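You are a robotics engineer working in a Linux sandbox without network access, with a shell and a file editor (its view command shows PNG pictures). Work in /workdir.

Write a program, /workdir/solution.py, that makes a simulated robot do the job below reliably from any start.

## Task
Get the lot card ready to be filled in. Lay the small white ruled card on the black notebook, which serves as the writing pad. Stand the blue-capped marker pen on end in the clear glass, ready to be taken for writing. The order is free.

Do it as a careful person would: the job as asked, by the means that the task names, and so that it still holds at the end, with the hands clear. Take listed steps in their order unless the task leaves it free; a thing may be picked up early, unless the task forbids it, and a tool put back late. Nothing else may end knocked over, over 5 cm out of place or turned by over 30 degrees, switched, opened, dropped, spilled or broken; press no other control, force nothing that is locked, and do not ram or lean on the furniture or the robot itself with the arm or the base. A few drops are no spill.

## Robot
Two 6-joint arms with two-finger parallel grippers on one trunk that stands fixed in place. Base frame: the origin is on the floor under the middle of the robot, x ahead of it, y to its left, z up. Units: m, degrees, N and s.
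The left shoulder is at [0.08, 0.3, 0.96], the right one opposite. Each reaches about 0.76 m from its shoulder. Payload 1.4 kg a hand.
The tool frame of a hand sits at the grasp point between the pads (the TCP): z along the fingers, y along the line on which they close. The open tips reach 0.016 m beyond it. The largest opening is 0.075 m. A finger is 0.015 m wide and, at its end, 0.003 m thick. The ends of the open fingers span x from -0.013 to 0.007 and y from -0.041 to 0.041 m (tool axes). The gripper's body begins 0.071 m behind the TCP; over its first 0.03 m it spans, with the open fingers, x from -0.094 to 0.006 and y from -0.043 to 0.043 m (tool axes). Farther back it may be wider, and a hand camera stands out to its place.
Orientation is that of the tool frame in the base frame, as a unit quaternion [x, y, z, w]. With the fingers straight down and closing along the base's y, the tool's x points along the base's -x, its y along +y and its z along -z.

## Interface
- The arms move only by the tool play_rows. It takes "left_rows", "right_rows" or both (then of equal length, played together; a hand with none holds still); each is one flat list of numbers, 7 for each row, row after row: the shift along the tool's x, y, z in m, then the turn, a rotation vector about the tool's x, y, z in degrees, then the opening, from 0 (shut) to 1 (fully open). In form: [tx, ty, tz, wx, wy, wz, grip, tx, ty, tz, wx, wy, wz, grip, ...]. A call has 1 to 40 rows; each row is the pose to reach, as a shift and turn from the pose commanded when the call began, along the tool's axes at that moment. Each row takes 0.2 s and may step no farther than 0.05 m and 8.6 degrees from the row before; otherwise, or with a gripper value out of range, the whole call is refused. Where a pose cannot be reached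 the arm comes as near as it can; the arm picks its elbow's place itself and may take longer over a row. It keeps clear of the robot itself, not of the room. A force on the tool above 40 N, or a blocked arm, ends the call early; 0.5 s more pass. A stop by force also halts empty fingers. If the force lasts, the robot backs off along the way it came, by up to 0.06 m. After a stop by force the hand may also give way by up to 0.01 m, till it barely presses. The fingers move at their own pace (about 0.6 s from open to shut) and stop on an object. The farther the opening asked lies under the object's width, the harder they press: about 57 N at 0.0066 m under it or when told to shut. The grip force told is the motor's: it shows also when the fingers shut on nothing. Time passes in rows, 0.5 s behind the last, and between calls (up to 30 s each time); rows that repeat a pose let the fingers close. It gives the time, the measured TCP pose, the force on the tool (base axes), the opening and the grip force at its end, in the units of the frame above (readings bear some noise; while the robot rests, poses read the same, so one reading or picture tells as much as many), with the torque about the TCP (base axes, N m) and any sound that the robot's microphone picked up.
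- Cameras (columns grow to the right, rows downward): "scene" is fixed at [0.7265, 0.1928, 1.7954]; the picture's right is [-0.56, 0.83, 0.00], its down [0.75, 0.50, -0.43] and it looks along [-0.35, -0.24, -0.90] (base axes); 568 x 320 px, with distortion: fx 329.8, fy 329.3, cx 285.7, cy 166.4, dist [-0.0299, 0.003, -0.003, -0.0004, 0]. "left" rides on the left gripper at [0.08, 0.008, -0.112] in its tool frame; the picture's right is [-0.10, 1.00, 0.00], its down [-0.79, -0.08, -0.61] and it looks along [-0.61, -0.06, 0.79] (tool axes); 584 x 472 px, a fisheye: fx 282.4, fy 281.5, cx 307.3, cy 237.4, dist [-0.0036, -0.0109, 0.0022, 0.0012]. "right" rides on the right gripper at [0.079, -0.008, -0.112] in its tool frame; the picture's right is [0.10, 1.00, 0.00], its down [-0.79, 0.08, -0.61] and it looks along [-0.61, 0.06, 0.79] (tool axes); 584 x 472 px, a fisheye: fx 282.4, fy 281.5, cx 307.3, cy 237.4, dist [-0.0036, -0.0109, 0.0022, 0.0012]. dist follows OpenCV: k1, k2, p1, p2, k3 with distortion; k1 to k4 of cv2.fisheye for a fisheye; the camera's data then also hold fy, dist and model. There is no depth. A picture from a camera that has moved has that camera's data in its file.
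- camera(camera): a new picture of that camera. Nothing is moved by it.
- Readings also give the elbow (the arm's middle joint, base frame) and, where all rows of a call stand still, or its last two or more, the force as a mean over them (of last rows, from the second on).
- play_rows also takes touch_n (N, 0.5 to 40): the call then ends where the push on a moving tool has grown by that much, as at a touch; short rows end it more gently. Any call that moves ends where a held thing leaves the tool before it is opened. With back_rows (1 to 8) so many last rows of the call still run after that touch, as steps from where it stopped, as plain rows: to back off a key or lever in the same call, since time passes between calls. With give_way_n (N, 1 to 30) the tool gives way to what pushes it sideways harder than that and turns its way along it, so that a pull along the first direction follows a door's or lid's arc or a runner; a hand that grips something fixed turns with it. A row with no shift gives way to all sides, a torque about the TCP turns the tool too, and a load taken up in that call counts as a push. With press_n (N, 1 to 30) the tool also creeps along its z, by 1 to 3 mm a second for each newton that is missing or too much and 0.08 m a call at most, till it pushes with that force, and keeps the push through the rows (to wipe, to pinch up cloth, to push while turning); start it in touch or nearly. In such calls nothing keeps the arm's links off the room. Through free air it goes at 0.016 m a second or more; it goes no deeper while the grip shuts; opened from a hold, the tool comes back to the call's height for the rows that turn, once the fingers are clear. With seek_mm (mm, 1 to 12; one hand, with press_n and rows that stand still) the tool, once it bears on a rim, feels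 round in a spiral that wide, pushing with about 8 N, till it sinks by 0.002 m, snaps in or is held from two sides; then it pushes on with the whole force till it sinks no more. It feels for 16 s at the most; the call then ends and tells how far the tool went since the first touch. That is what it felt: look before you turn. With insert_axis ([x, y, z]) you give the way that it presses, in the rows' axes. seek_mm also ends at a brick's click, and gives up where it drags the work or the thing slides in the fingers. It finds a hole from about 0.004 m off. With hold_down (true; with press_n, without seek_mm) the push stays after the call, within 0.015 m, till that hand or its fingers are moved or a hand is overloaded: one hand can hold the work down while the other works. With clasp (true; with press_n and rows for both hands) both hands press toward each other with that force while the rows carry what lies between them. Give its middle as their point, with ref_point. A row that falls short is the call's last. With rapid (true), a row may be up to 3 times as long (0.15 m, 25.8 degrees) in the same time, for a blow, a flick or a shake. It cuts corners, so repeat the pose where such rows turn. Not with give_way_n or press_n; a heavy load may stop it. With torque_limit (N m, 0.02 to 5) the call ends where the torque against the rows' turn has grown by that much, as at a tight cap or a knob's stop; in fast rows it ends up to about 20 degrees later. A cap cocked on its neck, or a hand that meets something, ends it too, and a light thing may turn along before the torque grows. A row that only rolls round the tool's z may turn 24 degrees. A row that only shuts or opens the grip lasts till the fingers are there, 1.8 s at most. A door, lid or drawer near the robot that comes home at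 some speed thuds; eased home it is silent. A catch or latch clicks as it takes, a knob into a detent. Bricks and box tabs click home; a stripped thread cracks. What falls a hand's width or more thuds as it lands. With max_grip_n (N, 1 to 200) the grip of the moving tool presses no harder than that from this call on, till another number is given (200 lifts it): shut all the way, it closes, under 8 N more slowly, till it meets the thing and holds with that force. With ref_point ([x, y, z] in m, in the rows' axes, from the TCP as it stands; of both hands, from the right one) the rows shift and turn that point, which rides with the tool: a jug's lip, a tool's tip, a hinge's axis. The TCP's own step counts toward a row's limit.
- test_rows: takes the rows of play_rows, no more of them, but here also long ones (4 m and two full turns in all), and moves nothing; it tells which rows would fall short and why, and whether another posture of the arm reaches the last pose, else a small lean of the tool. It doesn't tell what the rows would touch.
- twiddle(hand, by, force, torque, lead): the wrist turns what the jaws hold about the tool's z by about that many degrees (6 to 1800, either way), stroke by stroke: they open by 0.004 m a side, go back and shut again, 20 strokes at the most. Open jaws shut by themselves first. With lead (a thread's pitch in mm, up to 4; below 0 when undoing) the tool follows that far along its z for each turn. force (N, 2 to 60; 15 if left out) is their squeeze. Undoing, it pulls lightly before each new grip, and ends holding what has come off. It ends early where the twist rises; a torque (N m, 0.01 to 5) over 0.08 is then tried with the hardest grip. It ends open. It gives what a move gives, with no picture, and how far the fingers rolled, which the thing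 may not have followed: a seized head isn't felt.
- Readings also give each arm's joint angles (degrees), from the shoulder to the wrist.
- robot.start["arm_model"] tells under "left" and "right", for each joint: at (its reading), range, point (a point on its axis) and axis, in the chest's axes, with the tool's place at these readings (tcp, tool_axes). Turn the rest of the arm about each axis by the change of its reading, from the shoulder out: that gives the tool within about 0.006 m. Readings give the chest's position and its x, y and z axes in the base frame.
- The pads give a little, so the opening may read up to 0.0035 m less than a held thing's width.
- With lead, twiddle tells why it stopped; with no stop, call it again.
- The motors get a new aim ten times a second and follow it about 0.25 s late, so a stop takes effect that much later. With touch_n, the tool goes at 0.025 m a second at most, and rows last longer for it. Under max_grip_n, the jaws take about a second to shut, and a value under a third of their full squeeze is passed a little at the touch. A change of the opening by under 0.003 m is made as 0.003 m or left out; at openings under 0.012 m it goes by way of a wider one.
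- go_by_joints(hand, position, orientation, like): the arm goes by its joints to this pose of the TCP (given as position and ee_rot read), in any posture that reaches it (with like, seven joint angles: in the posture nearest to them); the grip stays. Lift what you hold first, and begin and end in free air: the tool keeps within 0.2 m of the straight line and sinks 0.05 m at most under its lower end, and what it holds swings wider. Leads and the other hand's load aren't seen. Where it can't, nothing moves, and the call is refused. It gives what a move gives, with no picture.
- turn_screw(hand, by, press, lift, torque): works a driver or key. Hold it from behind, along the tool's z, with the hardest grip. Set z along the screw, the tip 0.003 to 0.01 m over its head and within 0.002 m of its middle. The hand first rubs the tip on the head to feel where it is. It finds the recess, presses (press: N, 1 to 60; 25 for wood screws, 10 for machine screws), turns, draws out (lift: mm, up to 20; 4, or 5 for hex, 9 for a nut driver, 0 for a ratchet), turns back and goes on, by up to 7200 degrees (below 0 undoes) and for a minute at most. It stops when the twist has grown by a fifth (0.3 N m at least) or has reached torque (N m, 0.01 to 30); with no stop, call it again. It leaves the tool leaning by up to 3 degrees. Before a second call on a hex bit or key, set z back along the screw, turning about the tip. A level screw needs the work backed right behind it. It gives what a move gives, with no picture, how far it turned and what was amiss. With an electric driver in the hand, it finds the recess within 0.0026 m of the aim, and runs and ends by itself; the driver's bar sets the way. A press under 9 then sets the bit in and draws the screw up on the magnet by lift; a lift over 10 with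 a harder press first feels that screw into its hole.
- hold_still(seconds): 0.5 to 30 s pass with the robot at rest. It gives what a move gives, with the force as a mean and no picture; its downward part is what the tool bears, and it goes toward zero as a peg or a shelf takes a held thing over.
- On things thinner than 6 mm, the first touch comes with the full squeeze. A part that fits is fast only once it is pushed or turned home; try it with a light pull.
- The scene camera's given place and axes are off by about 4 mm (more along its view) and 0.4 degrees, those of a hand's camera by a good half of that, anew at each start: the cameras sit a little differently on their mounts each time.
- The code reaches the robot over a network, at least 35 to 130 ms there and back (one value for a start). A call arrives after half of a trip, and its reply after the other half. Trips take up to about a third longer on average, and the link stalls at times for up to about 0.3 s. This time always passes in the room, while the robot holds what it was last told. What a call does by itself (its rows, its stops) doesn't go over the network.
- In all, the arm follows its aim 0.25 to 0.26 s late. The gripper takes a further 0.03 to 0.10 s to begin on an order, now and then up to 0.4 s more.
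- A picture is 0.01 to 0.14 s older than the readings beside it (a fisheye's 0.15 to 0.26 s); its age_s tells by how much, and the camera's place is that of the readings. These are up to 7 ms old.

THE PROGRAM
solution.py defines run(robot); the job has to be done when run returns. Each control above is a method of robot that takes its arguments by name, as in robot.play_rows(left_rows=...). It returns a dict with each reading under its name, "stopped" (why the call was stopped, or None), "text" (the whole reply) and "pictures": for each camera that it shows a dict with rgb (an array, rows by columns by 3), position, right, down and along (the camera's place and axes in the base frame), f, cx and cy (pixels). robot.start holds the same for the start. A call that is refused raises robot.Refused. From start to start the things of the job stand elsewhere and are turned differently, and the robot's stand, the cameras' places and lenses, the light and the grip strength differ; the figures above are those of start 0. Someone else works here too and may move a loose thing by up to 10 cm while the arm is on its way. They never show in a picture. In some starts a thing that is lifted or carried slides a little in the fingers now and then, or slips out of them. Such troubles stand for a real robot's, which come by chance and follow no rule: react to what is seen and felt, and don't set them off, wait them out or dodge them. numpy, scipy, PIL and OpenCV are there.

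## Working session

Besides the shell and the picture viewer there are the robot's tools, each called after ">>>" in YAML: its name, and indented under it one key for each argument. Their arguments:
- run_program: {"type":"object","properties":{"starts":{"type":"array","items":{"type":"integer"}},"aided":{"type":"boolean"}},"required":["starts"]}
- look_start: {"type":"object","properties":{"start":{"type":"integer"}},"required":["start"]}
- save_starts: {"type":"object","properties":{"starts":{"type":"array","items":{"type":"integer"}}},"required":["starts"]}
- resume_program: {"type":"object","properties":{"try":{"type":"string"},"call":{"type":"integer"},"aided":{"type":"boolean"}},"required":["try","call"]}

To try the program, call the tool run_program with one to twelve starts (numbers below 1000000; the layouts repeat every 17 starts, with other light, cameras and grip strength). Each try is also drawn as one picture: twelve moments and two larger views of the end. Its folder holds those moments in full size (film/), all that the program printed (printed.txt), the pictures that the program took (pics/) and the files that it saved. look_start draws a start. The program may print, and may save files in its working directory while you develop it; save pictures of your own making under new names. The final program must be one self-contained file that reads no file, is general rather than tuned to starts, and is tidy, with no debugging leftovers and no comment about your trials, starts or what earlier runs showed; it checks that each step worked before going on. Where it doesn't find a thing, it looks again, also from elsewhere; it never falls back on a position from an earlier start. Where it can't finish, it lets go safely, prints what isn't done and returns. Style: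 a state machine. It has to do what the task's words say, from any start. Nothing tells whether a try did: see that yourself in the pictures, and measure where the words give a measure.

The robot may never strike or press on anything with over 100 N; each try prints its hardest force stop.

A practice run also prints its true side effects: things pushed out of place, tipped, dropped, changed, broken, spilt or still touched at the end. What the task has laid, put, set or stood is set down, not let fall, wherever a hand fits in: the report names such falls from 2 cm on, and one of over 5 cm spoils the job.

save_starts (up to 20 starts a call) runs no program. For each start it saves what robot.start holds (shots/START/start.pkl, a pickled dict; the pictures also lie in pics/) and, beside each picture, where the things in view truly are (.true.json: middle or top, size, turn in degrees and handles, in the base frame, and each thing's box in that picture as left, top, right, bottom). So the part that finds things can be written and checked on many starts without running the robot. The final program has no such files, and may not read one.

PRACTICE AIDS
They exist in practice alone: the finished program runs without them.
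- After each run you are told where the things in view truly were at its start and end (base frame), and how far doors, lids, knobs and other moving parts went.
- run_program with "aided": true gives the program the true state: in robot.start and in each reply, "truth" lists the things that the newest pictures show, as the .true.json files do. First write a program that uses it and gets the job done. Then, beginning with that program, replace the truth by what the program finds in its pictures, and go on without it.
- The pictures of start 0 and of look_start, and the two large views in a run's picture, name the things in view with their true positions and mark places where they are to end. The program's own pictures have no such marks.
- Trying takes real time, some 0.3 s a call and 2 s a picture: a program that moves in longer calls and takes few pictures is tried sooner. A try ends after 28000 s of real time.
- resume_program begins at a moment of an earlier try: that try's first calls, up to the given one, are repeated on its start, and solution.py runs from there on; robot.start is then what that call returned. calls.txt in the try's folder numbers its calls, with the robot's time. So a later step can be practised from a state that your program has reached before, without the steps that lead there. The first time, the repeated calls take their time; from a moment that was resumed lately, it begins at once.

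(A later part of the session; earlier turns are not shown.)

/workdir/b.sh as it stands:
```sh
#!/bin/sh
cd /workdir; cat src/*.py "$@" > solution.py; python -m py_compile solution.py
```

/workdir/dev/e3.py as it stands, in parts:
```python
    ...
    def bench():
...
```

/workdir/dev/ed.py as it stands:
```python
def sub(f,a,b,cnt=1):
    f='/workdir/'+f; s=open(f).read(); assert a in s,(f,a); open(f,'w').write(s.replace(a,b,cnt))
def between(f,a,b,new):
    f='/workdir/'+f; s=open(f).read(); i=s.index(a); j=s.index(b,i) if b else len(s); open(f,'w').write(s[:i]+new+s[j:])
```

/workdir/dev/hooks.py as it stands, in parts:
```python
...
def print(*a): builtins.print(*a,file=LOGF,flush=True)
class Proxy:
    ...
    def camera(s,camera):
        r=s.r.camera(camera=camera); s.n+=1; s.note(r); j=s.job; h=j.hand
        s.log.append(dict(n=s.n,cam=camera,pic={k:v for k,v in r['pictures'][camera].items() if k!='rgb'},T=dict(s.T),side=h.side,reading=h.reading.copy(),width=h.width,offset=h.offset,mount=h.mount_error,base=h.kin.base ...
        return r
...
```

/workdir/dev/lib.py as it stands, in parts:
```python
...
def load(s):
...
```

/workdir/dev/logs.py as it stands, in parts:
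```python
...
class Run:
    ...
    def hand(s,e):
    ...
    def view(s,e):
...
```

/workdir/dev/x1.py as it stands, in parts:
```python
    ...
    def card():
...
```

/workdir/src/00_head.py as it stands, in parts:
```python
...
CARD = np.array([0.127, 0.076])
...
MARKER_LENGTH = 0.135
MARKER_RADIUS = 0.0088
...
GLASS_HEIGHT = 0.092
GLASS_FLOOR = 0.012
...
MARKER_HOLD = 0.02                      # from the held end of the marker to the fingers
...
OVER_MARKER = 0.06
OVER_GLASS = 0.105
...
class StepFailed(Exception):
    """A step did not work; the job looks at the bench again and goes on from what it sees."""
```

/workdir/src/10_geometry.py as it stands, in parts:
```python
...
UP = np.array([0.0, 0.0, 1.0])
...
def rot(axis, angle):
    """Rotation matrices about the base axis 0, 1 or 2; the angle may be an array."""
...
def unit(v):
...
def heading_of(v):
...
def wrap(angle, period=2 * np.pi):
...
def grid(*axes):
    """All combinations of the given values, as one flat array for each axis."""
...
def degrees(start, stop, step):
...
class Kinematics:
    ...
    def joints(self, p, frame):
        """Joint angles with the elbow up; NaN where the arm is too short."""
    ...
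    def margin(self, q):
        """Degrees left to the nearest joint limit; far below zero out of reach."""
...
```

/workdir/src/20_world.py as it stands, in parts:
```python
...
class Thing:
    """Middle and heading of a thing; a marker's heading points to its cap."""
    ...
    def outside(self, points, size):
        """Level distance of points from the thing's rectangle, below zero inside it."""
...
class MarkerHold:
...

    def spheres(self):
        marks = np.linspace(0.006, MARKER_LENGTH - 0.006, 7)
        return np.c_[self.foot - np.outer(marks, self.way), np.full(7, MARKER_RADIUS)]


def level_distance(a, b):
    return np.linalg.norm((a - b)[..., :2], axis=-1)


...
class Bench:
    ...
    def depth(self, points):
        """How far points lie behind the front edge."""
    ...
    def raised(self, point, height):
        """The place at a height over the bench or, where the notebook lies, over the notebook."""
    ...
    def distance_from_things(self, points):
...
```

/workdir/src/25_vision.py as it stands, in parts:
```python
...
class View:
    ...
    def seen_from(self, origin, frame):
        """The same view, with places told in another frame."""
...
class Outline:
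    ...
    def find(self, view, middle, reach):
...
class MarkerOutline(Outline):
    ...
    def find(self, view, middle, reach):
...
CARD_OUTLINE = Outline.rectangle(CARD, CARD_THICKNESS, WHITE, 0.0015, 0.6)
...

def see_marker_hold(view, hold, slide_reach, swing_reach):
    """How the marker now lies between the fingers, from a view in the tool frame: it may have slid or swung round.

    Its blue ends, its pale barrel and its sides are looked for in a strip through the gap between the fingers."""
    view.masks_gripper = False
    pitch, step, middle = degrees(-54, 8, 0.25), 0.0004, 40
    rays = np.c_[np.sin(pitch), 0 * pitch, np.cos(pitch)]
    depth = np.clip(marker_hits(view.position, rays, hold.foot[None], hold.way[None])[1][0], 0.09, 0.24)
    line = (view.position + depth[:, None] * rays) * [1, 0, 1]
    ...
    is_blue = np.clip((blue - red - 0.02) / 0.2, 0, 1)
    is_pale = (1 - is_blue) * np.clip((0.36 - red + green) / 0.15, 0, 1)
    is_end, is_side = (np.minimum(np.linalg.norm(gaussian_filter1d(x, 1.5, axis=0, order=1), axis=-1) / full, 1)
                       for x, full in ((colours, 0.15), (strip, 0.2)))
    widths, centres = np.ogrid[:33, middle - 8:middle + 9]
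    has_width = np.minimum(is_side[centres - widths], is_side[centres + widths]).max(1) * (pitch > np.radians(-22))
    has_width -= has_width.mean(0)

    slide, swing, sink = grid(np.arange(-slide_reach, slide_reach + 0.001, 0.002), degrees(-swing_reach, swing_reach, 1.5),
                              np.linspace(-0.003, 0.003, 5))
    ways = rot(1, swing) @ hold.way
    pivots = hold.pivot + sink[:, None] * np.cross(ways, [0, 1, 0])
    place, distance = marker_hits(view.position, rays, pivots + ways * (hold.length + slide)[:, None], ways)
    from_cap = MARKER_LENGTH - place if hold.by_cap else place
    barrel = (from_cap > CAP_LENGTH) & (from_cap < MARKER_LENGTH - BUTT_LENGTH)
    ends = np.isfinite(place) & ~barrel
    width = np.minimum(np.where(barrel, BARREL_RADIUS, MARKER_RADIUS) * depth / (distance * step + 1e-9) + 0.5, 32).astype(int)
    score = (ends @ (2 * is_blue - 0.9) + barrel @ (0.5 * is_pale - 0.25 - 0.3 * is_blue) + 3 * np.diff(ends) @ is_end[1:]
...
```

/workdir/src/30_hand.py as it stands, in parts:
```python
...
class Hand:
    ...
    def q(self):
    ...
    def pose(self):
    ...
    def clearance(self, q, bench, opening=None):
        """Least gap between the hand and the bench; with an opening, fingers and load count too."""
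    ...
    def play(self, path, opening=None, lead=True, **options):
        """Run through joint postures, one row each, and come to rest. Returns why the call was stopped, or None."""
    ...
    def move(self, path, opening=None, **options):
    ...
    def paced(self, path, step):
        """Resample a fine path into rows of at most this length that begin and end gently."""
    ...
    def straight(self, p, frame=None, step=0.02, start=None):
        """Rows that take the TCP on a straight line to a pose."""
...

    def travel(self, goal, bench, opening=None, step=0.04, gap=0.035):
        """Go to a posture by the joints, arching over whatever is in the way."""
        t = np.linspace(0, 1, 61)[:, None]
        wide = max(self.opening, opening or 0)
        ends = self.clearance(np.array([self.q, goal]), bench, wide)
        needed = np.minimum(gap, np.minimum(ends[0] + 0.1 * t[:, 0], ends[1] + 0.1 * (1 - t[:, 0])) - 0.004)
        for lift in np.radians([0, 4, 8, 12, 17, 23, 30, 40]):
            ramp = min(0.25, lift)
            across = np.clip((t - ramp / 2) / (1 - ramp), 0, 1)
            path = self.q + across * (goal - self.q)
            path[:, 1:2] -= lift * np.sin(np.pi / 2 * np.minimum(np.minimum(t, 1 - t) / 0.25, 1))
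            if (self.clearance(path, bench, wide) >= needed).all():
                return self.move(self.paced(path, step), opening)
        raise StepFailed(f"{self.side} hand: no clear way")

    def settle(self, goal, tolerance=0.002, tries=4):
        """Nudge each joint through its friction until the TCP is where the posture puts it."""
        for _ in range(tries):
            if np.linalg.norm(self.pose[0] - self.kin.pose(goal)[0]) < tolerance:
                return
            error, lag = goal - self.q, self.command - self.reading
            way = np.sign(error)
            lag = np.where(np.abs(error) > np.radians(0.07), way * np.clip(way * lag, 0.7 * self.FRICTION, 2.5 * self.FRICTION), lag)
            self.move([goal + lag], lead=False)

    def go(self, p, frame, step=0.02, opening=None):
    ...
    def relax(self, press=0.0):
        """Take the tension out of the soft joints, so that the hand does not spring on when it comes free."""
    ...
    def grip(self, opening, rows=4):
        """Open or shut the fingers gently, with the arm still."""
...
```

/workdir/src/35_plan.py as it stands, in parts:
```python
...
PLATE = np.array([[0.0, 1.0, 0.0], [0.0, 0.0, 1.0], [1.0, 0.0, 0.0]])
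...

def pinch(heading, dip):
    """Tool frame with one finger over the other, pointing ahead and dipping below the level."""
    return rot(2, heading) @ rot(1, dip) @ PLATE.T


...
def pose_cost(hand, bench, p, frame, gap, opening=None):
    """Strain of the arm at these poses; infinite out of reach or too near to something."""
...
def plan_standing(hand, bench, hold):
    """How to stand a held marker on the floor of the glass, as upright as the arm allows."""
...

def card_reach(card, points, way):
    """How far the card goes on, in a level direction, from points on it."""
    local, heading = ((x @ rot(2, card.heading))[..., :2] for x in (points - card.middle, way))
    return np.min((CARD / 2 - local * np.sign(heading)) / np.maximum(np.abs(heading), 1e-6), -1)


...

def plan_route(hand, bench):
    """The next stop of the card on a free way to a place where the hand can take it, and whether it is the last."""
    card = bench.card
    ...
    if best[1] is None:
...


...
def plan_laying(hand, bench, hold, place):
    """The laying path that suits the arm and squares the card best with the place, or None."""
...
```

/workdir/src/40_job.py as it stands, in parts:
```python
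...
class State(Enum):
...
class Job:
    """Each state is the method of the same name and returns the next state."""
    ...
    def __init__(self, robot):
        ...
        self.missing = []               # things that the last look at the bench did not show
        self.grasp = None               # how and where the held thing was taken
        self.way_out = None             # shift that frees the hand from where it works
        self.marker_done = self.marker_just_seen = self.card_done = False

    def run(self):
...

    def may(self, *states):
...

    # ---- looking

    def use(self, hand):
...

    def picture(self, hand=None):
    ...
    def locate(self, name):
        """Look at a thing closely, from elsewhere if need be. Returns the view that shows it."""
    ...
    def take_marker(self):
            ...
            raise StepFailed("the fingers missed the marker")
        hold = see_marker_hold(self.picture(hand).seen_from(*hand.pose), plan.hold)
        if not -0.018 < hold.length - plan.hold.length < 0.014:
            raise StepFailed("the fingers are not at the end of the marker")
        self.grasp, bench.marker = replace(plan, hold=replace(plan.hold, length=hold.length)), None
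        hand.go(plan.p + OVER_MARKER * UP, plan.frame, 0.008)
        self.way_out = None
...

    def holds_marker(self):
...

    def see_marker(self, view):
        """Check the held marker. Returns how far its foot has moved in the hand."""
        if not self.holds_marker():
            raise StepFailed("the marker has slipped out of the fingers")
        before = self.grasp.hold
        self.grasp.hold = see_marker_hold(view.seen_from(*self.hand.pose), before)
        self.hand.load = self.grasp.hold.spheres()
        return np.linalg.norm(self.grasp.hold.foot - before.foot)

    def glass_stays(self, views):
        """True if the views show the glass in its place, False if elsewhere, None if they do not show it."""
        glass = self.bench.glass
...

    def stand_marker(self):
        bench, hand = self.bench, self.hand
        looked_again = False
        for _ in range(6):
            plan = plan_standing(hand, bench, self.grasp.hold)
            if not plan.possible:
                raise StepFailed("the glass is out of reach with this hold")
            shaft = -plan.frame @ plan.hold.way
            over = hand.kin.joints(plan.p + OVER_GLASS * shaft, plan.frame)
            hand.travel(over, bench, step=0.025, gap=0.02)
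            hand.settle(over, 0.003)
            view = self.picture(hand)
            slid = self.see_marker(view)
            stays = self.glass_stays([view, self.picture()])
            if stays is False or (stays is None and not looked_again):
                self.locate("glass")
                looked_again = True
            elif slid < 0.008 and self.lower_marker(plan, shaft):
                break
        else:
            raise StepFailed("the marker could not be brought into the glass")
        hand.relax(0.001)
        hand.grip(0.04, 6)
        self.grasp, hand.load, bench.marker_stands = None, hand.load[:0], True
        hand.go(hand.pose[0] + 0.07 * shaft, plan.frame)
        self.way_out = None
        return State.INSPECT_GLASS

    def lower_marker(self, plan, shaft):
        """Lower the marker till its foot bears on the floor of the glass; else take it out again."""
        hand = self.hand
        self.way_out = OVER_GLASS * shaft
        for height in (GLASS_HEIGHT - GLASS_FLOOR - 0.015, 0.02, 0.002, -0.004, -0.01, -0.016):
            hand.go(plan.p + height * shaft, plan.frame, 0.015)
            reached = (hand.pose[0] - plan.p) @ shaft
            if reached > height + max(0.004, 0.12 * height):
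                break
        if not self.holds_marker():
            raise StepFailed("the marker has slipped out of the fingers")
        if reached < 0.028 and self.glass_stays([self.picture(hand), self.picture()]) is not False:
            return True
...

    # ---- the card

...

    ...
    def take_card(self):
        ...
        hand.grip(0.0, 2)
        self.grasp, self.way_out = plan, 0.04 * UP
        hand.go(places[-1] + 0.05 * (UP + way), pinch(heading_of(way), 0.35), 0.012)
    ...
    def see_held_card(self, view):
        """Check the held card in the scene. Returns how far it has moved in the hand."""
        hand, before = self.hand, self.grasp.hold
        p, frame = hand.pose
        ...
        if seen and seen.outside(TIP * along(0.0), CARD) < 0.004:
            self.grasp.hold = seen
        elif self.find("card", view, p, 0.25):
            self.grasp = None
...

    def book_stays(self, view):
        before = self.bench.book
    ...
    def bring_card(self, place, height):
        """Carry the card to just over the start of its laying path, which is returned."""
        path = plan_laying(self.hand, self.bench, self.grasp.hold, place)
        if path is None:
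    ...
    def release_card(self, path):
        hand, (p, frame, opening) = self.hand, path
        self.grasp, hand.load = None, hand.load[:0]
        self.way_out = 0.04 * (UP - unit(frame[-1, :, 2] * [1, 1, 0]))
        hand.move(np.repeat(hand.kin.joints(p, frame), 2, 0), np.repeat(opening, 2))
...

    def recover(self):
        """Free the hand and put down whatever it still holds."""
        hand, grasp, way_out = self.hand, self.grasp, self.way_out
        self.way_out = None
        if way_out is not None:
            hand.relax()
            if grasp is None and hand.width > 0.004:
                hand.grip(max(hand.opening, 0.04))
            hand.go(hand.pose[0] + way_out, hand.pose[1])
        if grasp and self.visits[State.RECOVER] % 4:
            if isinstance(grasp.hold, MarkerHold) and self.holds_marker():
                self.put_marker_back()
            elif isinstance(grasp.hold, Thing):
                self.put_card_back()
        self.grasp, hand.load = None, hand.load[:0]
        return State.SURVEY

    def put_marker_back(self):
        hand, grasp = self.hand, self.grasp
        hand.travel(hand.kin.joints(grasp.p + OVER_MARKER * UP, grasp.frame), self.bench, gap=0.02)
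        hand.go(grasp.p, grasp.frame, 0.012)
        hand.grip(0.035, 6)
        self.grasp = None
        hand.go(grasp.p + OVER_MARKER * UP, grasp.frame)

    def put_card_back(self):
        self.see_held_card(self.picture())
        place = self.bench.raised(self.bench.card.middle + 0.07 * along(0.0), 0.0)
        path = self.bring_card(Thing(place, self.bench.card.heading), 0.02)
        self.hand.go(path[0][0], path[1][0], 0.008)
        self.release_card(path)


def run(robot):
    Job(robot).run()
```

```bash
cd /workdir; cat > /tmp/e1.py <<'EOF'
from ed import *
V='src/25_vision.py'; J='src/40_job.py'; H='src/30_hand.py'; P='src/35_plan.py'
sub(V,'def see_marker_hold(view, hold, slide_reach, swing_reach):','def see_marker_hold(view, hold, slides, swings):')
sub(V,'''    slide, swing, sink = grid(np.arange(-slide_reach, slide_reach + 0.001, 0.002), degrees(-swing_reach, swing_reach, 1.5),
                              np.linspace(-0.003, 0.003, 5))''','''    slide, swing, sink = grid(slides, swings, np.linspace(-0.003, 0.003, 5))''')

between(H,'    def travel(','    def settle(','''    def upright(self, q, height):
        """Postures that raise the hand straight up from one."""
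        p, frame = self.kin.pose(q)
        return np.vstack([q, self.kin.joints(p + np.outer(np.arange(0.01, height + 0.001, 0.01), UP), frame)])

    def travel(self, goal, bench, opening=None, step=0.04, gap=0.035):
        """Go to a posture by the joints, arching over whatever is in the way; in tight places, up and down straight."""
        t = np.linspace(0, 1, 61)
        wide = max(self.opening, opening or 0)
        ends = self.clearance(np.array([self.q, goal]), bench, wide)
        for rise, fall in ((0, 0), (0.06, 0), (0, 0.06), (0.06, 0.06), (0.12, 0), (0.12, 0.06)):
            up, down = self.upright(self.q, rise), self.upright(goal, fall)[::-1]
            marks = np.r_[np.zeros(len(up) - 1), t, np.ones(len(down) - 1)]
            needed = np.minimum(gap, np.minimum(ends[0] + 0.1 * marks, ends[1] + 0.1 * (1 - marks)) - 0.004)
            if (self.kin.margin(np.vstack([up[1:], down[:-1]])) < 3).any():
                continue
            for lift in np.radians([0, 4, 8, 12, 17, 23, 30, 40]):
                ramp = min(0.25, lift)
                arch = up[-1] + np.outer(np.clip((t - ramp / 2) / (1 - ramp), 0, 1), down[0] - up[-1])
                arch[:, 1] -= lift * np.sin(np.pi / 2 * np.minimum(np.minimum(t, 1 - t) / 0.25, 1))
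                path = np.vstack([up[:-1], arch, down[1:]])
                if (self.clearance(path, bench, wide) >= needed).all():
                    return self.move(self.paced(path, step), opening)
        raise StepFailed(f"{self.side} hand: no clear way")

''')

sub(J,'''        self.grasp = None               # how and where the held thing was taken
''','''        self.grasp = None               # how and where the held thing was taken
        self.hold = None                # how it lies in the hand now
''')
sub(J,'''see_marker_hold(self.picture(hand).seen_from(*hand.pose), plan.hold)''','''see_marker_hold(self.picture(hand).seen_from(*hand.pose), plan.hold, np.linspace(-0.08, 0.08, 81), [0.0])''')
sub(J,'''        self.grasp, bench.marker = replace(plan, hold=replace(plan.hold, length=hold.length)), None
''','''        self.take_up(replace(plan, hold=replace(plan.hold, length=hold.length)))
        bench.marker = None
''')
between(J,'    def see_marker(','    def glass_stays','''    def see_marker(self, view):
        """Check the held marker, which may have slid or swung down. Returns how far its foot has moved in the hand."""
        if not self.holds_marker():
            raise StepFailed("the marker has slipped out of the fingers")
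        taken, before = self.grasp.hold, self.hold
        downward = -np.sign((self.grasp.frame @ np.cross([0, 1, 0], taken.way))[2])
        self.now_holds(see_marker_hold(view.seen_from(*self.hand.pose), taken, np.linspace(-0.014, 0.024, 20),
                                       downward * degrees(-6, 90, 1.5)))
        return np.linalg.norm(self.hold.foot - before.foot)

''')
sub(J,'plan_standing(hand, bench, self.grasp.hold)','plan_standing(hand, bench, self.hold)')
sub(J,'''        self.grasp, hand.load, bench.marker_stands = None, hand.load[:0], True
''','''        self.take_up(None)
        bench.marker_stands = True
''')
sub(J,'''    # ---- looking
''','''    def take_up(self, grasp):
        """Note how a thing has been taken, or with None that the hand is empty."""
        self.grasp = grasp
        self.now_holds(grasp and grasp.hold)

    def now_holds(self, hold):
        self.hold, self.hand.load = hold, load_of(hold)

    # ---- looking
''')
sub(P,'''def pinch(heading''','''def load_of(hold):
    """Spheres in the tool frame that stand for a held marker, a held card, or nothing."""
    if isinstance(hold, MarkerHold):
        marks = np.linspace(0.006, MARKER_LENGTH - 0.006, 7)
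        return np.c_[hold.foot - np.outer(marks, hold.way), np.full(7, MARKER_RADIUS)]
    if hold:
        return np.c_[np.vstack([hold.corners(CARD), hold.middle + CARD_OUTLINE.points @ rot(2, hold.heading).T]) @ PLATE.T,
                     np.full(4 + len(CARD_OUTLINE.points), 0.002)]
    return np.zeros((0, 4))


def pinch(heading''')
between('src/20_world.py','\n    def spheres(self)','\n\ndef level_distance','')
between(J,'        self.grasp, self.way_out = plan, 0.04 * UP','        self.way_out = None\n        self.see_held','''        self.take_up(plan)
        self.way_out = 0.04 * UP
        hand.go(*plan_card_lift(hand, bench, places[-1], way), 0.012)
''')
sub(J,'hand, before = self.hand, self.grasp.hold','hand, before = self.hand, self.hold')
between(J,'            self.grasp.hold = seen\n','    def book_stays','''            self.now_holds(seen)
        elif self.find("card", view, p, 0.25):
            self.take_up(None)
            raise StepFailed("the card is not in the fingers")
        return max(level_distance(self.hold.middle, before.middle),
                   CARD[1] / 2 * abs(wrap(self.hold.heading - before.heading, np.pi)))

''')
sub(J,'plan_laying(self.hand, self.bench, self.grasp.hold, place)','plan_laying(self.hand, self.bench, self.hold, place)')
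sub(J,'''        self.grasp, hand.load = None, hand.load[:0]
        self.way_out = 0.04''','''        self.take_up(None)
        self.way_out = 0.04''')
sub(P,'''def plan_route(''','''def plan_card_lift(hand, bench, p, way):
    """The pose to which the pinched card is lifted: in over the bench, as far as there is room."""
    frame = pinch(heading_of(way), 0.35)
    places = p + 0.05 * UP + np.outer(np.linspace(0, 0.05, 6), way)
    corners = places[:, None] + hand.load[:, :3] @ frame.T
    room = np.minimum.accumulate(bench.distance_from_things(corners).min(1))
    return places[max((room > 0.015).sum() - 1, 0)], frame


def plan_route(''')
EOF
PYTHONPATH=dev python /tmp/e1.py; sed -i 's/j\.grasp\.hold/j.hold/g' dev/hooks.py; grep -n "grasp.hold\|hand.load" src/40_job.py; cat dev/mod.py
```

```text
64:        self.now_holds(grasp and grasp.hold)
67:        self.hold, self.hand.load = hold, load_of(hold)
252:        taken, before = self.grasp.hold, self.hold
459:            if isinstance(grasp.hold, MarkerHold) and self.holds_marker():
461:            elif isinstance(grasp.hold, Thing):
463:        self.grasp, hand.load = None, hand.load[:0]
import sys,glob,types,time
sys.path.insert(0,'/workdir/dev')
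from data import *
import numpy as np
src=''.join(open(f).read() for f in sorted(glob.glob('/workdir/src/*.py')))
M=types.ModuleType('M'); sys.modules['M']=M; exec(compile(src,'M','exec'),M.__dict__)
globals().update({k:v for k,v in M.__dict__.items() if not k.startswith('__')})
np.set_printoptions(precision=2,suppress=True,linewidth=200)
class FakeRobot:
    def __init__(s,start): s.start=start
def terr(th,o,per=180,add=0):
    return np.r_[(th.middle-o['centre'])[:2]*1000,(np.degrees(th.heading)-o['yaw']-add+per/2)%per-per/2]
```

```bash
cd /workdir; cat > /tmp/e2.py <<'EOF'
from ed import *
V='src/25_vision.py'; J='src/40_job.py'; H='src/30_hand.py'; P='src/35_plan.py'
between(J,'    def recover(self):','\n\ndef run(robot)','''    def recover(self):
        """Free the hand and put down whatever it still holds."""
        hand, way_out = self.hand, self.way_out
        self.way_out = None
        if way_out is not None:
            hand.relax()
            if self.hold is None and hand.width > 0.004:
                hand.grip(max(hand.opening, 0.04))
            hand.go(hand.pose[0] + way_out, hand.pose[1])
        if isinstance(self.hold, MarkerHold) and hand.width < 0.004:
            self.take_up(None)
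        if self.hold:
            self.put_backs += 1
            if self.put_backs > 3 or not self.may(State.RECOVER):
                self.let_go()
            elif isinstance(self.hold, MarkerHold):
                self.put_marker_back()
            else:
                self.put_card_back()
        self.put_backs = 0
        return State.SURVEY

    def put_marker_back(self):
        hand, frame = self.hand, self.grasp.frame
        arc = plan_marker_return(hand, self.bench, self.grasp, self.hold)
        hand.travel(hand.kin.joints(arc[0], frame), self.bench, step=0.025, gap=0.02)
        hand.move(hand.paced(hand.kin.joints(arc, frame), 0.012))
        self.release(0.035, OVER_MARKER * UP)

    def put_card_back(self):
        bench = self.bench
        self.see_held_card(self.picture())
        shifts, cost = spare_places(bench, bench.card.corners(CARD))
        path = self.bring_card(Thing(bench.raised(bench.card.middle + shifts[cost.argmin()], 0.0), bench.card.heading), 0.02)
        self.hand.go(path[0][0], path[1][0], 0.008)
        self.release_card(path)

    def let_go(self):
        """The last resort: lower the hand as far as there is room before it opens."""
        hand = self.hand
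        p, frame = hand.pose
        path = hand.kin.joints(p - np.outer(np.arange(0, 0.25, 0.005), UP), frame)
        free = (hand.clearance(path, self.bench, hand.opening) > 0) & (hand.kin.margin(path) > 1)
        hand.play(path[:max(np.cumprod(free).sum(), 1)], lead=False)
        self.release(0.04, 0.05 * UP)

    def release(self, opening, way_out):
        """Open the fingers gently and draw the hand away."""
        hand = self.hand
        self.way_out = way_out
        hand.relax(0.001)
        self.take_up(None)
        hand.grip(opening, 6)
        hand.go(hand.pose[0] + way_out, hand.pose[1])
        self.way_out = None
''')
sub(J,'''        self.way_out = None             # shift''','''        self.put_backs = 0              # tries to put it down again
        self.way_out = None             # shift''')
between(J,'    def stand_marker(self):','    # ---- the card','''    def stand_marker(self):
        bench, hand = self.bench, self.hand
        looked_again, blocked = False, 0
        for _ in range(6):
            plan = plan_standing(hand, bench, self.hold)
            if not plan.possible:
                raise StepFailed("the glass is out of reach with this hold")
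            shaft = -plan.frame @ plan.hold.way
            over = hand.kin.joints(plan.p + OVER_GLASS * shaft, plan.frame)
            hand.travel(over, bench, step=0.025, gap=0.02)
            hand.settle(over, 0.003)
            view = self.picture(hand)
            slid = self.see_marker(view)
            stays = self.glass_stays([view, self.picture()])
            if stays is False or (stays is None and not looked_again):
                self.locate("glass")
                looked_again = True
            elif slid < 0.008:
                if self.lower_marker(plan, shaft):
                    bench.marker_stands = True
                    self.release(0.04, 0.07 * shaft)
                    return State.INSPECT_GLASS
                before = bench.glass.middle
                self.locate("glass")
                blocked += level_distance(bench.glass.middle, before) < 0.02
                if blocked > 1:
                    break
        raise StepFailed("the marker could not be brought into the glass")

    def lower_marker(self, plan, shaft):
        """Lower the marker till its foot bears on the floor of the glass; else take it out again."""
        hand = self.hand
        self.way_out = OVER_GLASS * shaft
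        for height in (GLASS_HEIGHT - GLASS_FLOOR - 0.015, 0.02, 0.002, -0.004, -0.01, -0.016):
            hand.go(plan.p + height * shaft, plan.frame, 0.015)
            reached = (hand.pose[0] - plan.p) @ shaft
            if reached > height + max(0.004, 0.12 * height):
                break
        if not self.holds_marker():
            raise StepFailed("the marker has slipped out of the fingers")
        if reached < 0.028 and self.glass_stays([self.picture(hand), self.picture()]) is not False:
            return True
        hand.go(plan.p + OVER_GLASS * shaft, plan.frame)
        self.way_out = None
        return False

''')
sub(P,'''def card_reach(''','''def spare_places(bench, points):
    """Level shifts for a thing that is put down again, and their costs: it is to lie near, on the bench and clear of the rest."""
    x, y = grid(*[np.linspace(-0.1, 0.1, 11)] * 2)
    shifts = np.c_[x, y, 0 * x]
    moved = points + shifts[:, None]
    room = np.minimum(bench.distance_from_things(moved), bench.depth(moved)).min(1)
    return shifts, 20 * np.hypot(x, y) + 200 * np.maximum(0.04 - room, 0)


def plan_marker_return(hand, bench, grasp, hold):
    """The way down to near where the marker lay: an arc that levels it, should it have swung down in the fingers."""
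    way = grasp.frame @ grasp.hold.way
    droop = np.linspace(min(np.arccos(min(hold.way @ grasp.hold.way, 1)) + 0.4, np.pi / 2), 0, 12)[:, None]
    arc = grasp.p + hold.length * (way * (1 - np.cos(droop)) + UP * np.sin(droop))
    arc = np.vstack([arc[0] + 0.02 * UP, arc])
    line = grasp.p + np.outer(np.linspace(0, MARKER_LENGTH, 8) - MARKER_HOLD, way)
    shifts, cost = spare_places(bench, line)
    cost += pose_cost(hand, bench, arc + shifts[:, None], grasp.frame, 0.005).mean(1)
    if bench.card:
        cost += 3 * (bench.card.outside(line + shifts[:, None], CARD).min(1) < 0.02)
    if not np.isfinite(cost.min()):
        raise StepFailed("there is no room to put the marker back")
    return arc + shifts[cost.argmin()]


def card_reach(''')
EOF
PYTHONPATH=dev python /tmp/e2.py
sed -i "s/hold=None if j.grasp is None else dict(vars(j.hold))/hold=None if j.grasp is None else dict(vars(j.hold)),grasp=None if j.grasp is None else dict(p=j.grasp.p,frame=j.grasp.frame,hold=dict(vars(j.grasp.hold)))/" dev/hooks.py
cat > dev/x_droop.py <<'EOF'

# experiment: loosen the grip so that the marker droops, look at it from several postures, put it back, go on
def _stand(self):
    P=self.robot; hand=self.hand; bench=self.bench
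    self.xn=getattr(self,'xn',0)+1
    if self.xn>2: return State.FINISH
    g=self.grasp
    hand.go(g.p+0.14*UP,g.frame,0.012)
    for k in range(3):
        w=hand.width
        hand.play([hand.command+hand.offset]*4,0.0,lead=False,max_grip_n=1)
        hand.play([hand.q+[0,s*0.03,0,0,0,0] for s in (1,-1,1,0)][:2*k+1],0.0,lead=False)
        hand.play([hand.command+hand.offset]*4,0.0,lead=False,max_grip_n=200)
        self.see_marker(self.picture(hand))
        if self.xn==1 and self.hold.way@g.hold.way<.97: break
    plan = plan_standing(hand, bench, self.hold)
    if plan.possible:
        shaft = -plan.frame @ plan.hold.way
        over = hand.kin.joints(plan.p + OVER_GLASS * shaft, plan.frame)
        hand.travel(over, bench, step=0.025, gap=0.02)
        self.see_marker(self.picture(hand))
    raise StepFailed('experiment')
Job.stand_marker=_stand
EOF
./b.sh dev/x_droop.py dev/hooks.py
```

```text
(no output)
```

>>> run_program:
  starts: [0,30]
  aided: true

```text
start 0: the program ran to its end; ended at 174 s after 94 calls; force stops 0; side effects: marker is still touched; picture: runs/023_start0/film.png
truly, at the start (base frame, m): lot card middle [0.613, 0.03, 0.783], turned -113.0 degrees; notebook middle [0.554, 0.275, 0.788], turned -164.0 degrees; marker pen middle [0.516, -0.134, 0.791], turned -109.0 degrees; tumbler middle [0.481, -0.27, 0.828], turned 128.0 degrees; paper offcut middle [0.752, 0.273, 0.785], turned -90.0 degrees; paper offcut middle [0.763, 0.218, 0.787], turned -89.0 degrees; paper offcut middle [0.773, 0.28, 0.787], turned -90.0 degrees; paper offcut middle [0.77, 0.316, 0.809], turned -99.0 degrees; paper offcut middle [0.766, 0.329, 0.784], turned -90.0 degrees; long paper trimming middle [0.786, 0.26, 0.792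], its own corners [[0.718, 0.316, 0.79], [0.75, 0.27, 0.796], [0.86, 0.21, 0.785], [0.729, 0.325, 0.789]], 100% lying open; paper offcut middle [0.784, 0.274, 0.789], turned -89.0 degrees; kitchen scale tare button middle [0.494, 0.685, 0.801], slid to -0.0 (shut 0.0, open 0.002); paper offcut middle [0.801, 0.237, 0.787], turned -90.0 degrees
truly, at the end (base frame, m): lot card middle [0.613, 0.03, 0.783], turned -113.0 degrees; notebook middle [0.554, 0.275, 0.788], turned -164.0 degrees; marker pen middle [0.507, -0.129, 0.849], turned -109.0 degrees; tumbler middle [0.511, -0.315, 0.828], turned 127.0 degrees
truly, parts that move: kitchen scale tare button slides from 0 (shut) to 2 (open) mm: -0 at the start, -0 to -0 on the way, -0 at the end
1x STAND_MARKER: right hand: a straight move leaves the arm's reach; 1x STAND_MARKER: experiment; 1x Not done: the marker does not stand in the glass.; 1x Not done: the card does not lie on the notebook.

start 30: the program ran to its end; ended at 163 s after 89 calls; force stops 0; side effects: marker is still touched; picture: runs/023_start30/film.png
truly, at the start (base frame, m): lot card middle [0.534, 0.05, 0.783], turned -37.0 degrees; notebook middle [0.522, 0.384, 0.788], turned -87.0 degrees; marker pen middle [0.509, -0.053, 0.791], turned -18.0 degrees; tumbler middle [0.586, -0.307, 0.828], turned -11.0 degrees; paper offcut middle [0.763, 0.318, 0.787], turned -89.0 degrees; paper offcut middle [0.752, 0.373, 0.785], turned -90.0 degrees; paper offcut middle [0.773, 0.38, 0.787], turned -90.0 degrees; long paper trimming middle [0.786, 0.36, 0.792], its own corners [[0.718, 0.416, 0.79], [0.75, 0.37, 0.796], [0.86, 0.31, 0.785], [0.729, 0.425, 0.789]], 100% lying open; large carrier bag middle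 [0.575, -0.657, 0.782], its own corners [[0.455, -0.5, 0.782], [0.455, -0.82, 0.782], [0.695, -0.82, 0.782], [0.695, -0.5, 0.784]], 100% lying open; paper offcut middle [0.77, 0.416, 0.809], turned -99.0 degrees; paper offcut middle [0.796, 0.295, 0.785], turned -86.0 degrees; paper offcut middle [0.801, 0.337, 0.787], turned -90.0 degrees; paper offcut middle [0.784, 0.374, 0.789], turned -89.0 degrees; paper offcut middle [0.766, 0.429, 0.784], turned -90.0 degrees
truly, at the end (base frame, m): lot card middle [0.534, 0.05, 0.783], turned -37.0 degrees; notebook middle [0.522, 0.384, 0.788], turned -87.0 degrees; marker pen middle [0.569, -0.054, 0.841], turned -17.0 degrees; tumbler middle [0.586, -0.307, 0.828], turned -11.0 degrees; paper offcut middle [0.796, 0.295, 0.785], turned -86.0 degrees; paper offcut middle [0.763, 0.318, 0.787], turned -89.0 degrees
truly, parts that move: kitchen scale tare button slides from 0 (shut) to 2 (open) mm: -0 at the start, -0 to -0 on the way, -0 at the end
1x STAND_MARKER: experiment; 1x STAND_MARKER: right hand: a straight move leaves the arm's reach; 1x Not done: the marker does not stand in the glass.; 1x Not done: the card does not lie on the notebook.
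```

```bash
cd /workdir; tail -n +8 runs/023_start0/log.txt | head -40; tail -n +8 runs/023_start30/log.txt | head -40
```

```text
SURVEY t=56 call 27 c[-5  3] b[-6  4] m[-4  3] g[-5  0]
INSPECT_GLASS t=56 call 28 c[-5  3] b[-6  4] m[-4  2] g[-5  0]
    standing 1 0.00
TAKE_MARKER t=60 call 30 c[-5  3] b[-6  4] m[-4  2] g[-9  1]
    [held marker pen t=79.0] [46.1  3.8 10.7] tilt 18
    hold mid [49.5  0.   7.9] ang 96 butt moved 9.5
STAND_MARKER t=79 call 43 c[-5  3] b[-6  4] m- g[-9  1]
STAND_MARKER: right hand: a straight move leaves the arm's reach
RECOVER t=79 call 43 c[-5  3] b[-6  4] m- g[-9  1]
SURVEY t=90 call 48 c[-5  3] b[-6  4] m- g[-9  1]
    [moved tumbler t=94.8] [ 30. -45.   0.] to [ 511. -315.  828.] 127.0 0 tcp dist 411
INSPECT_GLASS t=95 call 50 c[-5  3] b[-6  4] m[-4  3] g[-5  4]
    standing 1 0.00
TAKE_MARKER t=98 call 52 c[-5  3] b[-6  4] m[-4  3] g[-8  4]
    [moved marker pen t=109.0] [-12.   5.   2.] to [ 501. -128.  793.] -110.0 34 tcp dist 54
    [held marker pen t=112.0] [-46.    0.4  23.6] tilt 33
    hold mid [-43.1  -0.   29.4] ang -68 cap moved 6.0
STAND_MARKER t=112 call 61 c[-5  3] b[-6  4] m- g[-8  4]
    hold mid [-41.8  -0.   27.2] ang -68 cap moved 2.5
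    hold mid [-41.8  -0.   27.2] ang -68 cap moved 0.0
    hold mid [-43.1  -0.   29.4] ang -68 cap moved 2.5
    [held marker pen t=138.7] [-41.8  -1.2  21.5] tilt 88
    hold mid [-44.1  -0.   26.8] ang -70 cap moved 4.5
STAND_MARKER: experiment
RECOVER t=139 call 76 c[-5  3] b[-6  4] m- g[-8  4]
    [held marker pen t=143.6] [-47.    0.8  23.4] tilt 32
SURVEY t=152 call 81 c[-5  3] b[-6  4] m- g[-8  4]
INSPECT_GLASS t=157 call 83 c[-5  3] b[-6  4] m[-4  3] g[-5  4]
    standing 1 0.00
TAKE_MARKER t=161 call 85 c[-5  3] b[-6  4] m[-4  3] g[-8  4]
    [moved marker pen t=170.9] [-10.   6.   0.] to [ 500. -126.  792.] -109.0 35 tcp dist 54
    [held marker pen t=173.9] [-45.6  -1.   29.1] tilt 33
    hold mid [-44.1   0.   36.1] ang -62 cap moved 9.9
STAND_MARKER t=174 call 94 c[-5  3] b[-6  4] m- g[-8  4]
Not done: the marker does not stand in the glass.
Not done: the card does not lie on the notebook.
END {'lot card': ([0.613, 0.03, 0.783], -113.0, 0), 'notebook': ([0.554, 0.275, 0.788], -164.0, 0), 'marker pen': ([0.507, -0.129, 0.849], -109.0, 33), 'tumbler': ([0.511, -0.315, 0.828], 127.0, 0)}
INSPECT_GLASS t=48 call 25 c[ 8 -2] b[ 4 -2] m[4 1] g[ 8 -2]
    standing 1 0.00
TAKE_MARKER t=52 call 27 c[ 8 -2] b[ 4 -2] m[4 1] g[ 5 -2]
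    [held marker pen t=66.8] [-39.    1.7  33.8] tilt 2
    hold mid [-35.5   0.   33.4] ang -58 butt moved 6.3
STAND_MARKER t=67 call 37 c[ 8 -2] b[ 4 -2] m- g[ 5 -2]
    hold mid [-37.2   0.   34.5] ang -58 butt moved 2.0
    hold mid [-37.2   0.   34.5] ang -58 butt moved 0.0
    hold mid [-35.5   0.   33.4] ang -58 butt moved 2.0
    hold mid [-39.6   0.   34.5] ang -60 butt moved 5.0
STAND_MARKER: experiment
RECOVER t=93 call 52 c[ 8 -2] b[ 4 -2] m- g[ 5 -2]
SURVEY t=107 call 57 c[ 8 -2] b[ 4 -2] m- g[ 5 -2]
INSPECT_GLASS t=112 call 59 c[ 8 -2] b[ 4 -2] m[9 0] g[ 8 -2]
    standing 1 0.00
TAKE_MARKER t=116 call 61 c[ 8 -2] b[ 4 -2] m[9 0] g[ 4 -3]
    hold mid [-35.9   0.   29. ] ang -62 butt moved 8.4
STAND_MARKER t=129 call 70 c[ 8 -2] b[ 4 -2] m- g[ 4 -3]
STAND_MARKER: right hand: a straight move leaves the arm's reach
RECOVER t=129 call 70 c[ 8 -2] b[ 4 -2] m- g[ 4 -3]
    [held marker pen t=132.8] [-42.8  -1.   30.5] tilt 1
SURVEY t=139 call 75 c[ 8 -2] b[ 4 -2] m- g[ 4 -3]
INSPECT_GLASS t=144 call 77 c[ 8 -2] b[ 5 -2] m[8 0] g[ 8 -2]
    standing 1 0.00
TAKE_MARKER t=148 call 79 c[ 8 -2] b[ 5 -2] m[8 0] g[ 4 -3]
    [held marker pen t=162.7] [-36.8   0.4  38.3] tilt 2
    hold mid [-34.8  -0.   37.5] ang -54 butt moved 6.0
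STAND_MARKER t=163 call 89 c[ 8 -2] b[ 5 -2] m- g[ 4 -3]
Not done: the marker does not stand in the glass.
Not done: the card does not lie on the notebook.
END {'lot card': ([0.534, 0.05, 0.783], -37.0, 0), 'notebook': ([0.522, 0.384, 0.788], -87.0, 0), 'marker pen': ([0.569, -0.054, 0.841], -17.0, 2), 'tumbler': ([0.586, -0.307, 0.828], -11.0, 0)}
```

```bash
cd /workdir; cat > dev/x_droop.py <<'EOF'

# experiment: swing the marker in the fingers by leaning its foot on the bench, and look at it
def _stand(self):
    P=self.robot; hand=self.hand; bench=self.bench; g=self.grasp
    place=g.p*[1,1,0]+(g.frame@g.hold.way)*0.047+bench.top*UP
    place[0]=max(place[0],bench.edge[0]+0.13)
    fake=replace(bench,glass=Thing(place+(GLASS_HEIGHT-GLASS_FLOOR)*UP))
    plan=plan_standing(hand,fake,g.hold); R=plan.frame
    back=-unit(R[:,2]*[1,1,0]); L=g.hold.length; foot=plan.p+R@g.hold.foot
    hand.travel(hand.kin.joints(plan.p+0.03*UP,R),bench,step=.025,gap=.02)
    a=0
    for b in np.radians([20,40,60,80]):
        th=np.linspace(a,b,8)[:,None]; arc=foot+L*(np.cos(th)*UP+np.sin(th)*back)-R@g.hold.pivot-0.006*UP
        hand.go(arc[0],R,.012); hand.move(hand.kin.joints(arc,R)); a=b
        hand.go(arc[-1]+.05*UP,R,.012)
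        self.see_marker(self.picture(hand))
        here=hand.q.copy()
        p2=plan_standing(hand,bench,self.hold)
        if p2.possible:
            try:
                hand.travel(hand.kin.joints(p2.p-OVER_GLASS*p2.frame@self.hold.way,p2.frame),bench,step=.025,gap=.02)
                self.see_marker(self.picture(hand))
                hand.travel(here,bench,step=.025,gap=.02)
            except StepFailed as e: print(e)
    self.recover()
    return State.FINISH
Job.stand_marker=_stand
EOF
./b.sh dev/x_droop.py dev/hooks.py
```

```text
(no output)
```

>>> run_program:
  starts: [0,30,1,2]
  aided: true

```text
start 0: the program ran to its end; ended at 310 s after 154 calls; force stops 1, the hardest at 40 N; side effects: none; picture: runs/024_start0/film.png
truly, at the start (base frame, m): lot card middle [0.613, 0.03, 0.783], turned -113.0 degrees; notebook middle [0.554, 0.275, 0.788], turned -164.0 degrees; marker pen middle [0.516, -0.134, 0.791], turned -109.0 degrees; tumbler middle [0.481, -0.27, 0.828], turned 128.0 degrees; paper offcut middle [0.752, 0.273, 0.785], turned -90.0 degrees; paper offcut middle [0.763, 0.218, 0.787], turned -89.0 degrees; paper offcut middle [0.773, 0.28, 0.787], turned -90.0 degrees; paper offcut middle [0.77, 0.316, 0.809], turned -99.0 degrees; paper offcut middle [0.766, 0.329, 0.784], turned -90.0 degrees; long paper trimming middle [0.786, 0.26, 0.792], its own corners [[0.718, 0.316, 0.79], [0.75, 0.27, 0.796], [0.86, 0.21, 0.785], [0.729, 0.325, 0.789]], 100% lying open; paper offcut middle [0.784, 0.274, 0.789], turned -89.0 degrees; kitchen scale tare button middle [0.494, 0.685, 0.801], slid to -0.0 (shut 0.0, open 0.002); paper offcut middle [0.801, 0.237, 0.787], turned -90.0 degrees
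truly, at the end (base frame, m): lot card middle [0.614, 0.031, 0.783], turned -112.0 degrees; notebook middle [0.554, 0.275, 0.788], turned -164.0 degrees; marker pen middle [0.556, -0.054, 0.793], turned -93.0 degrees; tumbler middle [0.459, -0.281, 0.828], turned 111.0 degrees; paper offcut middle [0.763, 0.218, 0.787], turned -89.0 degrees; paper offcut middle [0.796, 0.195, 0.785], turned -86.0 degrees; paper offcut middle [0.801, 0.237, 0.787], turned -90.0 degrees; paper offcut middle [0.752, 0.273, 0.785], turned -90.0 degrees; long paper trimming middle [0.786, 0.26, 0.792], its own corners [[0.718, 0.316, 0.79], [0.75, 0.27, 0.796], [0.86, 0.21, 0.785], [0.729, 0.325, 0.789]], 100% lying open; paper offcut middle [0.784, 0.274, 0.789], turned -89.0 degrees; paper offcut middle [0.773, 0.28, 0.787], turned -90.0 degrees; paper offcut middle [0.77, 0.316, 0.809], turned -99.0 degrees
truly, parts that move: kitchen scale tare button slides from 0 (shut) to 2 (open) mm: -0 at the start, -0 to -0 on the way, -0 at the end
1x    >> 125.5 stops so far: 1, the hardest at 40 N; 1x    >> 125.5 stopped in row 8 (right hand): the force on the tool passe; 1x STAND_MARKER: right hand: stopped in row 8 (right hand): the force on ; 1x    >> 130.6 stops so far: 1, the hardest at 40 N; 1x    >> 133.0 stops so far: 1, the hardest at 40 N; 1x    >> 134.2 stops so far: 1, the hardest at 40 N; 1x    >> 137.3 stops so far: 1, the hardest at 40 N

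start 30: the program ran to its end; ended at 473 s after 213 calls; force stops 0; side effects: none; picture: runs/024_start30/film.png
truly, at the start (base frame, m): lot card middle [0.534, 0.05, 0.783], turned -37.0 degrees; notebook middle [0.522, 0.384, 0.788], turned -87.0 degrees; marker pen middle [0.509, -0.053, 0.791], turned -18.0 degrees; tumbler middle [0.586, -0.307, 0.828], turned -11.0 degrees; paper offcut middle [0.763, 0.318, 0.787], turned -89.0 degrees; paper offcut middle [0.752, 0.373, 0.785], turned -90.0 degrees; paper offcut middle [0.773, 0.38, 0.787], turned -90.0 degrees; long paper trimming middle [0.786, 0.36, 0.792], its own corners [[0.718, 0.416, 0.79], [0.75, 0.37, 0.796], [0.86, 0.31, 0.785], [0.729, 0.425, 0.789]], 100% lying open; large carrier bag middle [0.575, -0.657, 0.782], its own corners [[0.455, -0.5, 0.782], [0.455, -0.82, 0.782], [0.695, -0.82, 0.782], [0.695, -0.5, 0.784]], 100% lying open; paper offcut middle [0.77, 0.416, 0.809], turned -99.0 degrees; paper offcut middle [0.796, 0.295, 0.785], turned -86.0 degrees; paper offcut middle [0.801, 0.337, 0.787], turned -90.0 degrees; paper offcut middle [0.784, 0.374, 0.789], turned -89.0 degrees; paper offcut middle [0.766, 0.429, 0.784], turned -90.0 degrees
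truly, at the end (base frame, m): lot card middle [0.525, 0.076, 0.783], turned -38.0 degrees; notebook middle [0.522, 0.384, 0.788], turned -87.0 degrees; marker pen middle [0.575, -0.053, 0.791], turned -17.0 degrees; tumbler middle [0.586, -0.307, 0.828], turned -11.0 degrees; paper offcut middle [0.796, 0.295, 0.785], turned -86.0 degrees; paper offcut middle [0.763, 0.318, 0.787], turned -89.0 degrees
truly, parts that move: kitchen scale tare button slides from 0 (shut) to 2 (open) mm: -0 at the start, -0 to -0 on the way, -0 at the end
6x STAND_MARKER: right hand: a straight move leaves the arm's reach; 1x Not done: the marker does not stand in the glass.; 1x Not done: the card does not lie on the notebook.

start 1: the program ran to its end; ended at 144 s after 70 calls; force stops 0; side effects: none; picture: runs/024_start1/film.png
truly, at the start (base frame, m): lot card middle [0.483, 0.039, 0.783], turned -90.0 degrees; notebook middle [0.532, 0.235, 0.788], turned 63.0 degrees; marker pen middle [0.522, -0.194, 0.791], turned 140.0 degrees; tumbler middle [0.642, -0.141, 0.828], turned -91.0 degrees; paper offcut middle [0.763, 0.318, 0.787], turned -89.0 degrees; paper offcut middle [0.752, 0.373, 0.785], turned -90.0 degrees; paper offcut middle [0.773, 0.38, 0.787], turned -90.0 degrees; long paper trimming middle [0.786, 0.36, 0.792], its own corners [[0.718, 0.416, 0.79], [0.75, 0.37, 0.796], [0.86, 0.31, 0.785], [0.729, 0.425, 0.789]], 100% lying open; paper offcut middle [0.796, 0.295, 0.785], turned -86.0 degrees; paper offcut middle [0.77, 0.416, 0.809], turned -99.0 degrees; paper offcut middle [0.801, 0.337, 0.787], turned -90.0 degrees; paper offcut middle [0.784, 0.374, 0.789], turned -89.0 degrees; paper offcut middle [0.766, 0.429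, 0.784], turned -90.0 degrees; large carrier bag middle [0.575, -0.657, 0.782], its own corners [[0.455, -0.5, 0.782], [0.455, -0.82, 0.782], [0.695, -0.82, 0.782], [0.695, -0.5, 0.784]], 100% lying open
truly, at the end (base frame, m): lot card middle [0.483, 0.039, 0.783], turned -90.0 degrees; notebook middle [0.532, 0.235, 0.788], turned 63.0 degrees; marker pen middle [0.54, -0.157, 0.791], turned 140.0 degrees; tumbler middle [0.642, -0.141, 0.828], turned -91.0 degrees
1x Not done: the marker does not stand in the glass.; 1x Not done: the card does not lie on the notebook.

start 2: the program ran to its end; ended at 390 s after 174 calls; force stops 0; side effects: tumbler was pushed out of place; picture: runs/024_start2/film.png
truly, at the start (base frame, m): lot card middle [0.56, 0.13, 0.783], turned 168.0 degrees; notebook middle [0.552, 0.385, 0.788], turned -153.0 degrees; marker pen middle [0.559, -0.2, 0.791], turned -39.0 degrees; tumbler middle [0.56, -0.365, 0.828], turned -72.0 degrees; paper offcut middle [0.763, 0.318, 0.787], turned -89.0 degrees; paper offcut middle [0.752, 0.373, 0.785], turned -90.0 degrees; paper offcut middle [0.773, 0.38, 0.787], turned -90.0 degrees; long paper trimming middle [0.786, 0.36, 0.792], its own corners [[0.718, 0.416, 0.79], [0.75, 0.37, 0.796], [0.86, 0.31, 0.785], [0.729, 0.425, 0.789]], 100% lying open; paper offcut middle [0.796, 0.295, 0.785], turned -86.0 degrees; paper offcut middle [0.77, 0.416, 0.809], turned -99.0 degrees; paper offcut middle [0.801, 0.337, 0.787], turned -90.0 degrees; paper offcut middle [0.784, 0.374, 0.789], turned -89.0 degrees; paper offcut middle [0.766, 0.429, 0.784], turned -90.0 degrees; large carrier bag middle [0.575, -0.657, 0.782], its own corners [[0.455, -0.5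, 0.782], [0.455, -0.82, 0.782], [0.695, -0.82, 0.782], [0.695, -0.5, 0.784]], 100% lying open
truly, at the end (base frame, m): lot card middle [0.56, 0.13, 0.783], turned 168.0 degrees; notebook middle [0.552, 0.385, 0.788], turned -153.0 degrees; marker pen middle [0.573, -0.304, 0.791], turned -9.0 degrees; tumbler middle [0.573, -0.456, 0.828], turned -74.0 degrees; large carrier bag middle [0.575, -0.657, 0.782], its own corners [[0.455, -0.5, 0.784], [0.455, -0.82, 0.782], [0.695, -0.82, 0.782], [0.695, -0.5, 0.785]], 100% lying open
truly, parts that move: kitchen scale tare button slides from 0 (shut) to 2 (open) mm: -0 at the start, -0 to -0 on the way, -0 at the end
2x STAND_MARKER: right hand: a straight move leaves the arm's reach; 1x    >> 239.4 stopped in row 12 (right hand): the held thing left the to; 1x STAND_MARKER: right hand: stopped in row 12 (right hand): the held thi; 1x Not done: the marker does not stand in the glass.; 1x Not done: the card does not lie on the notebook.
```

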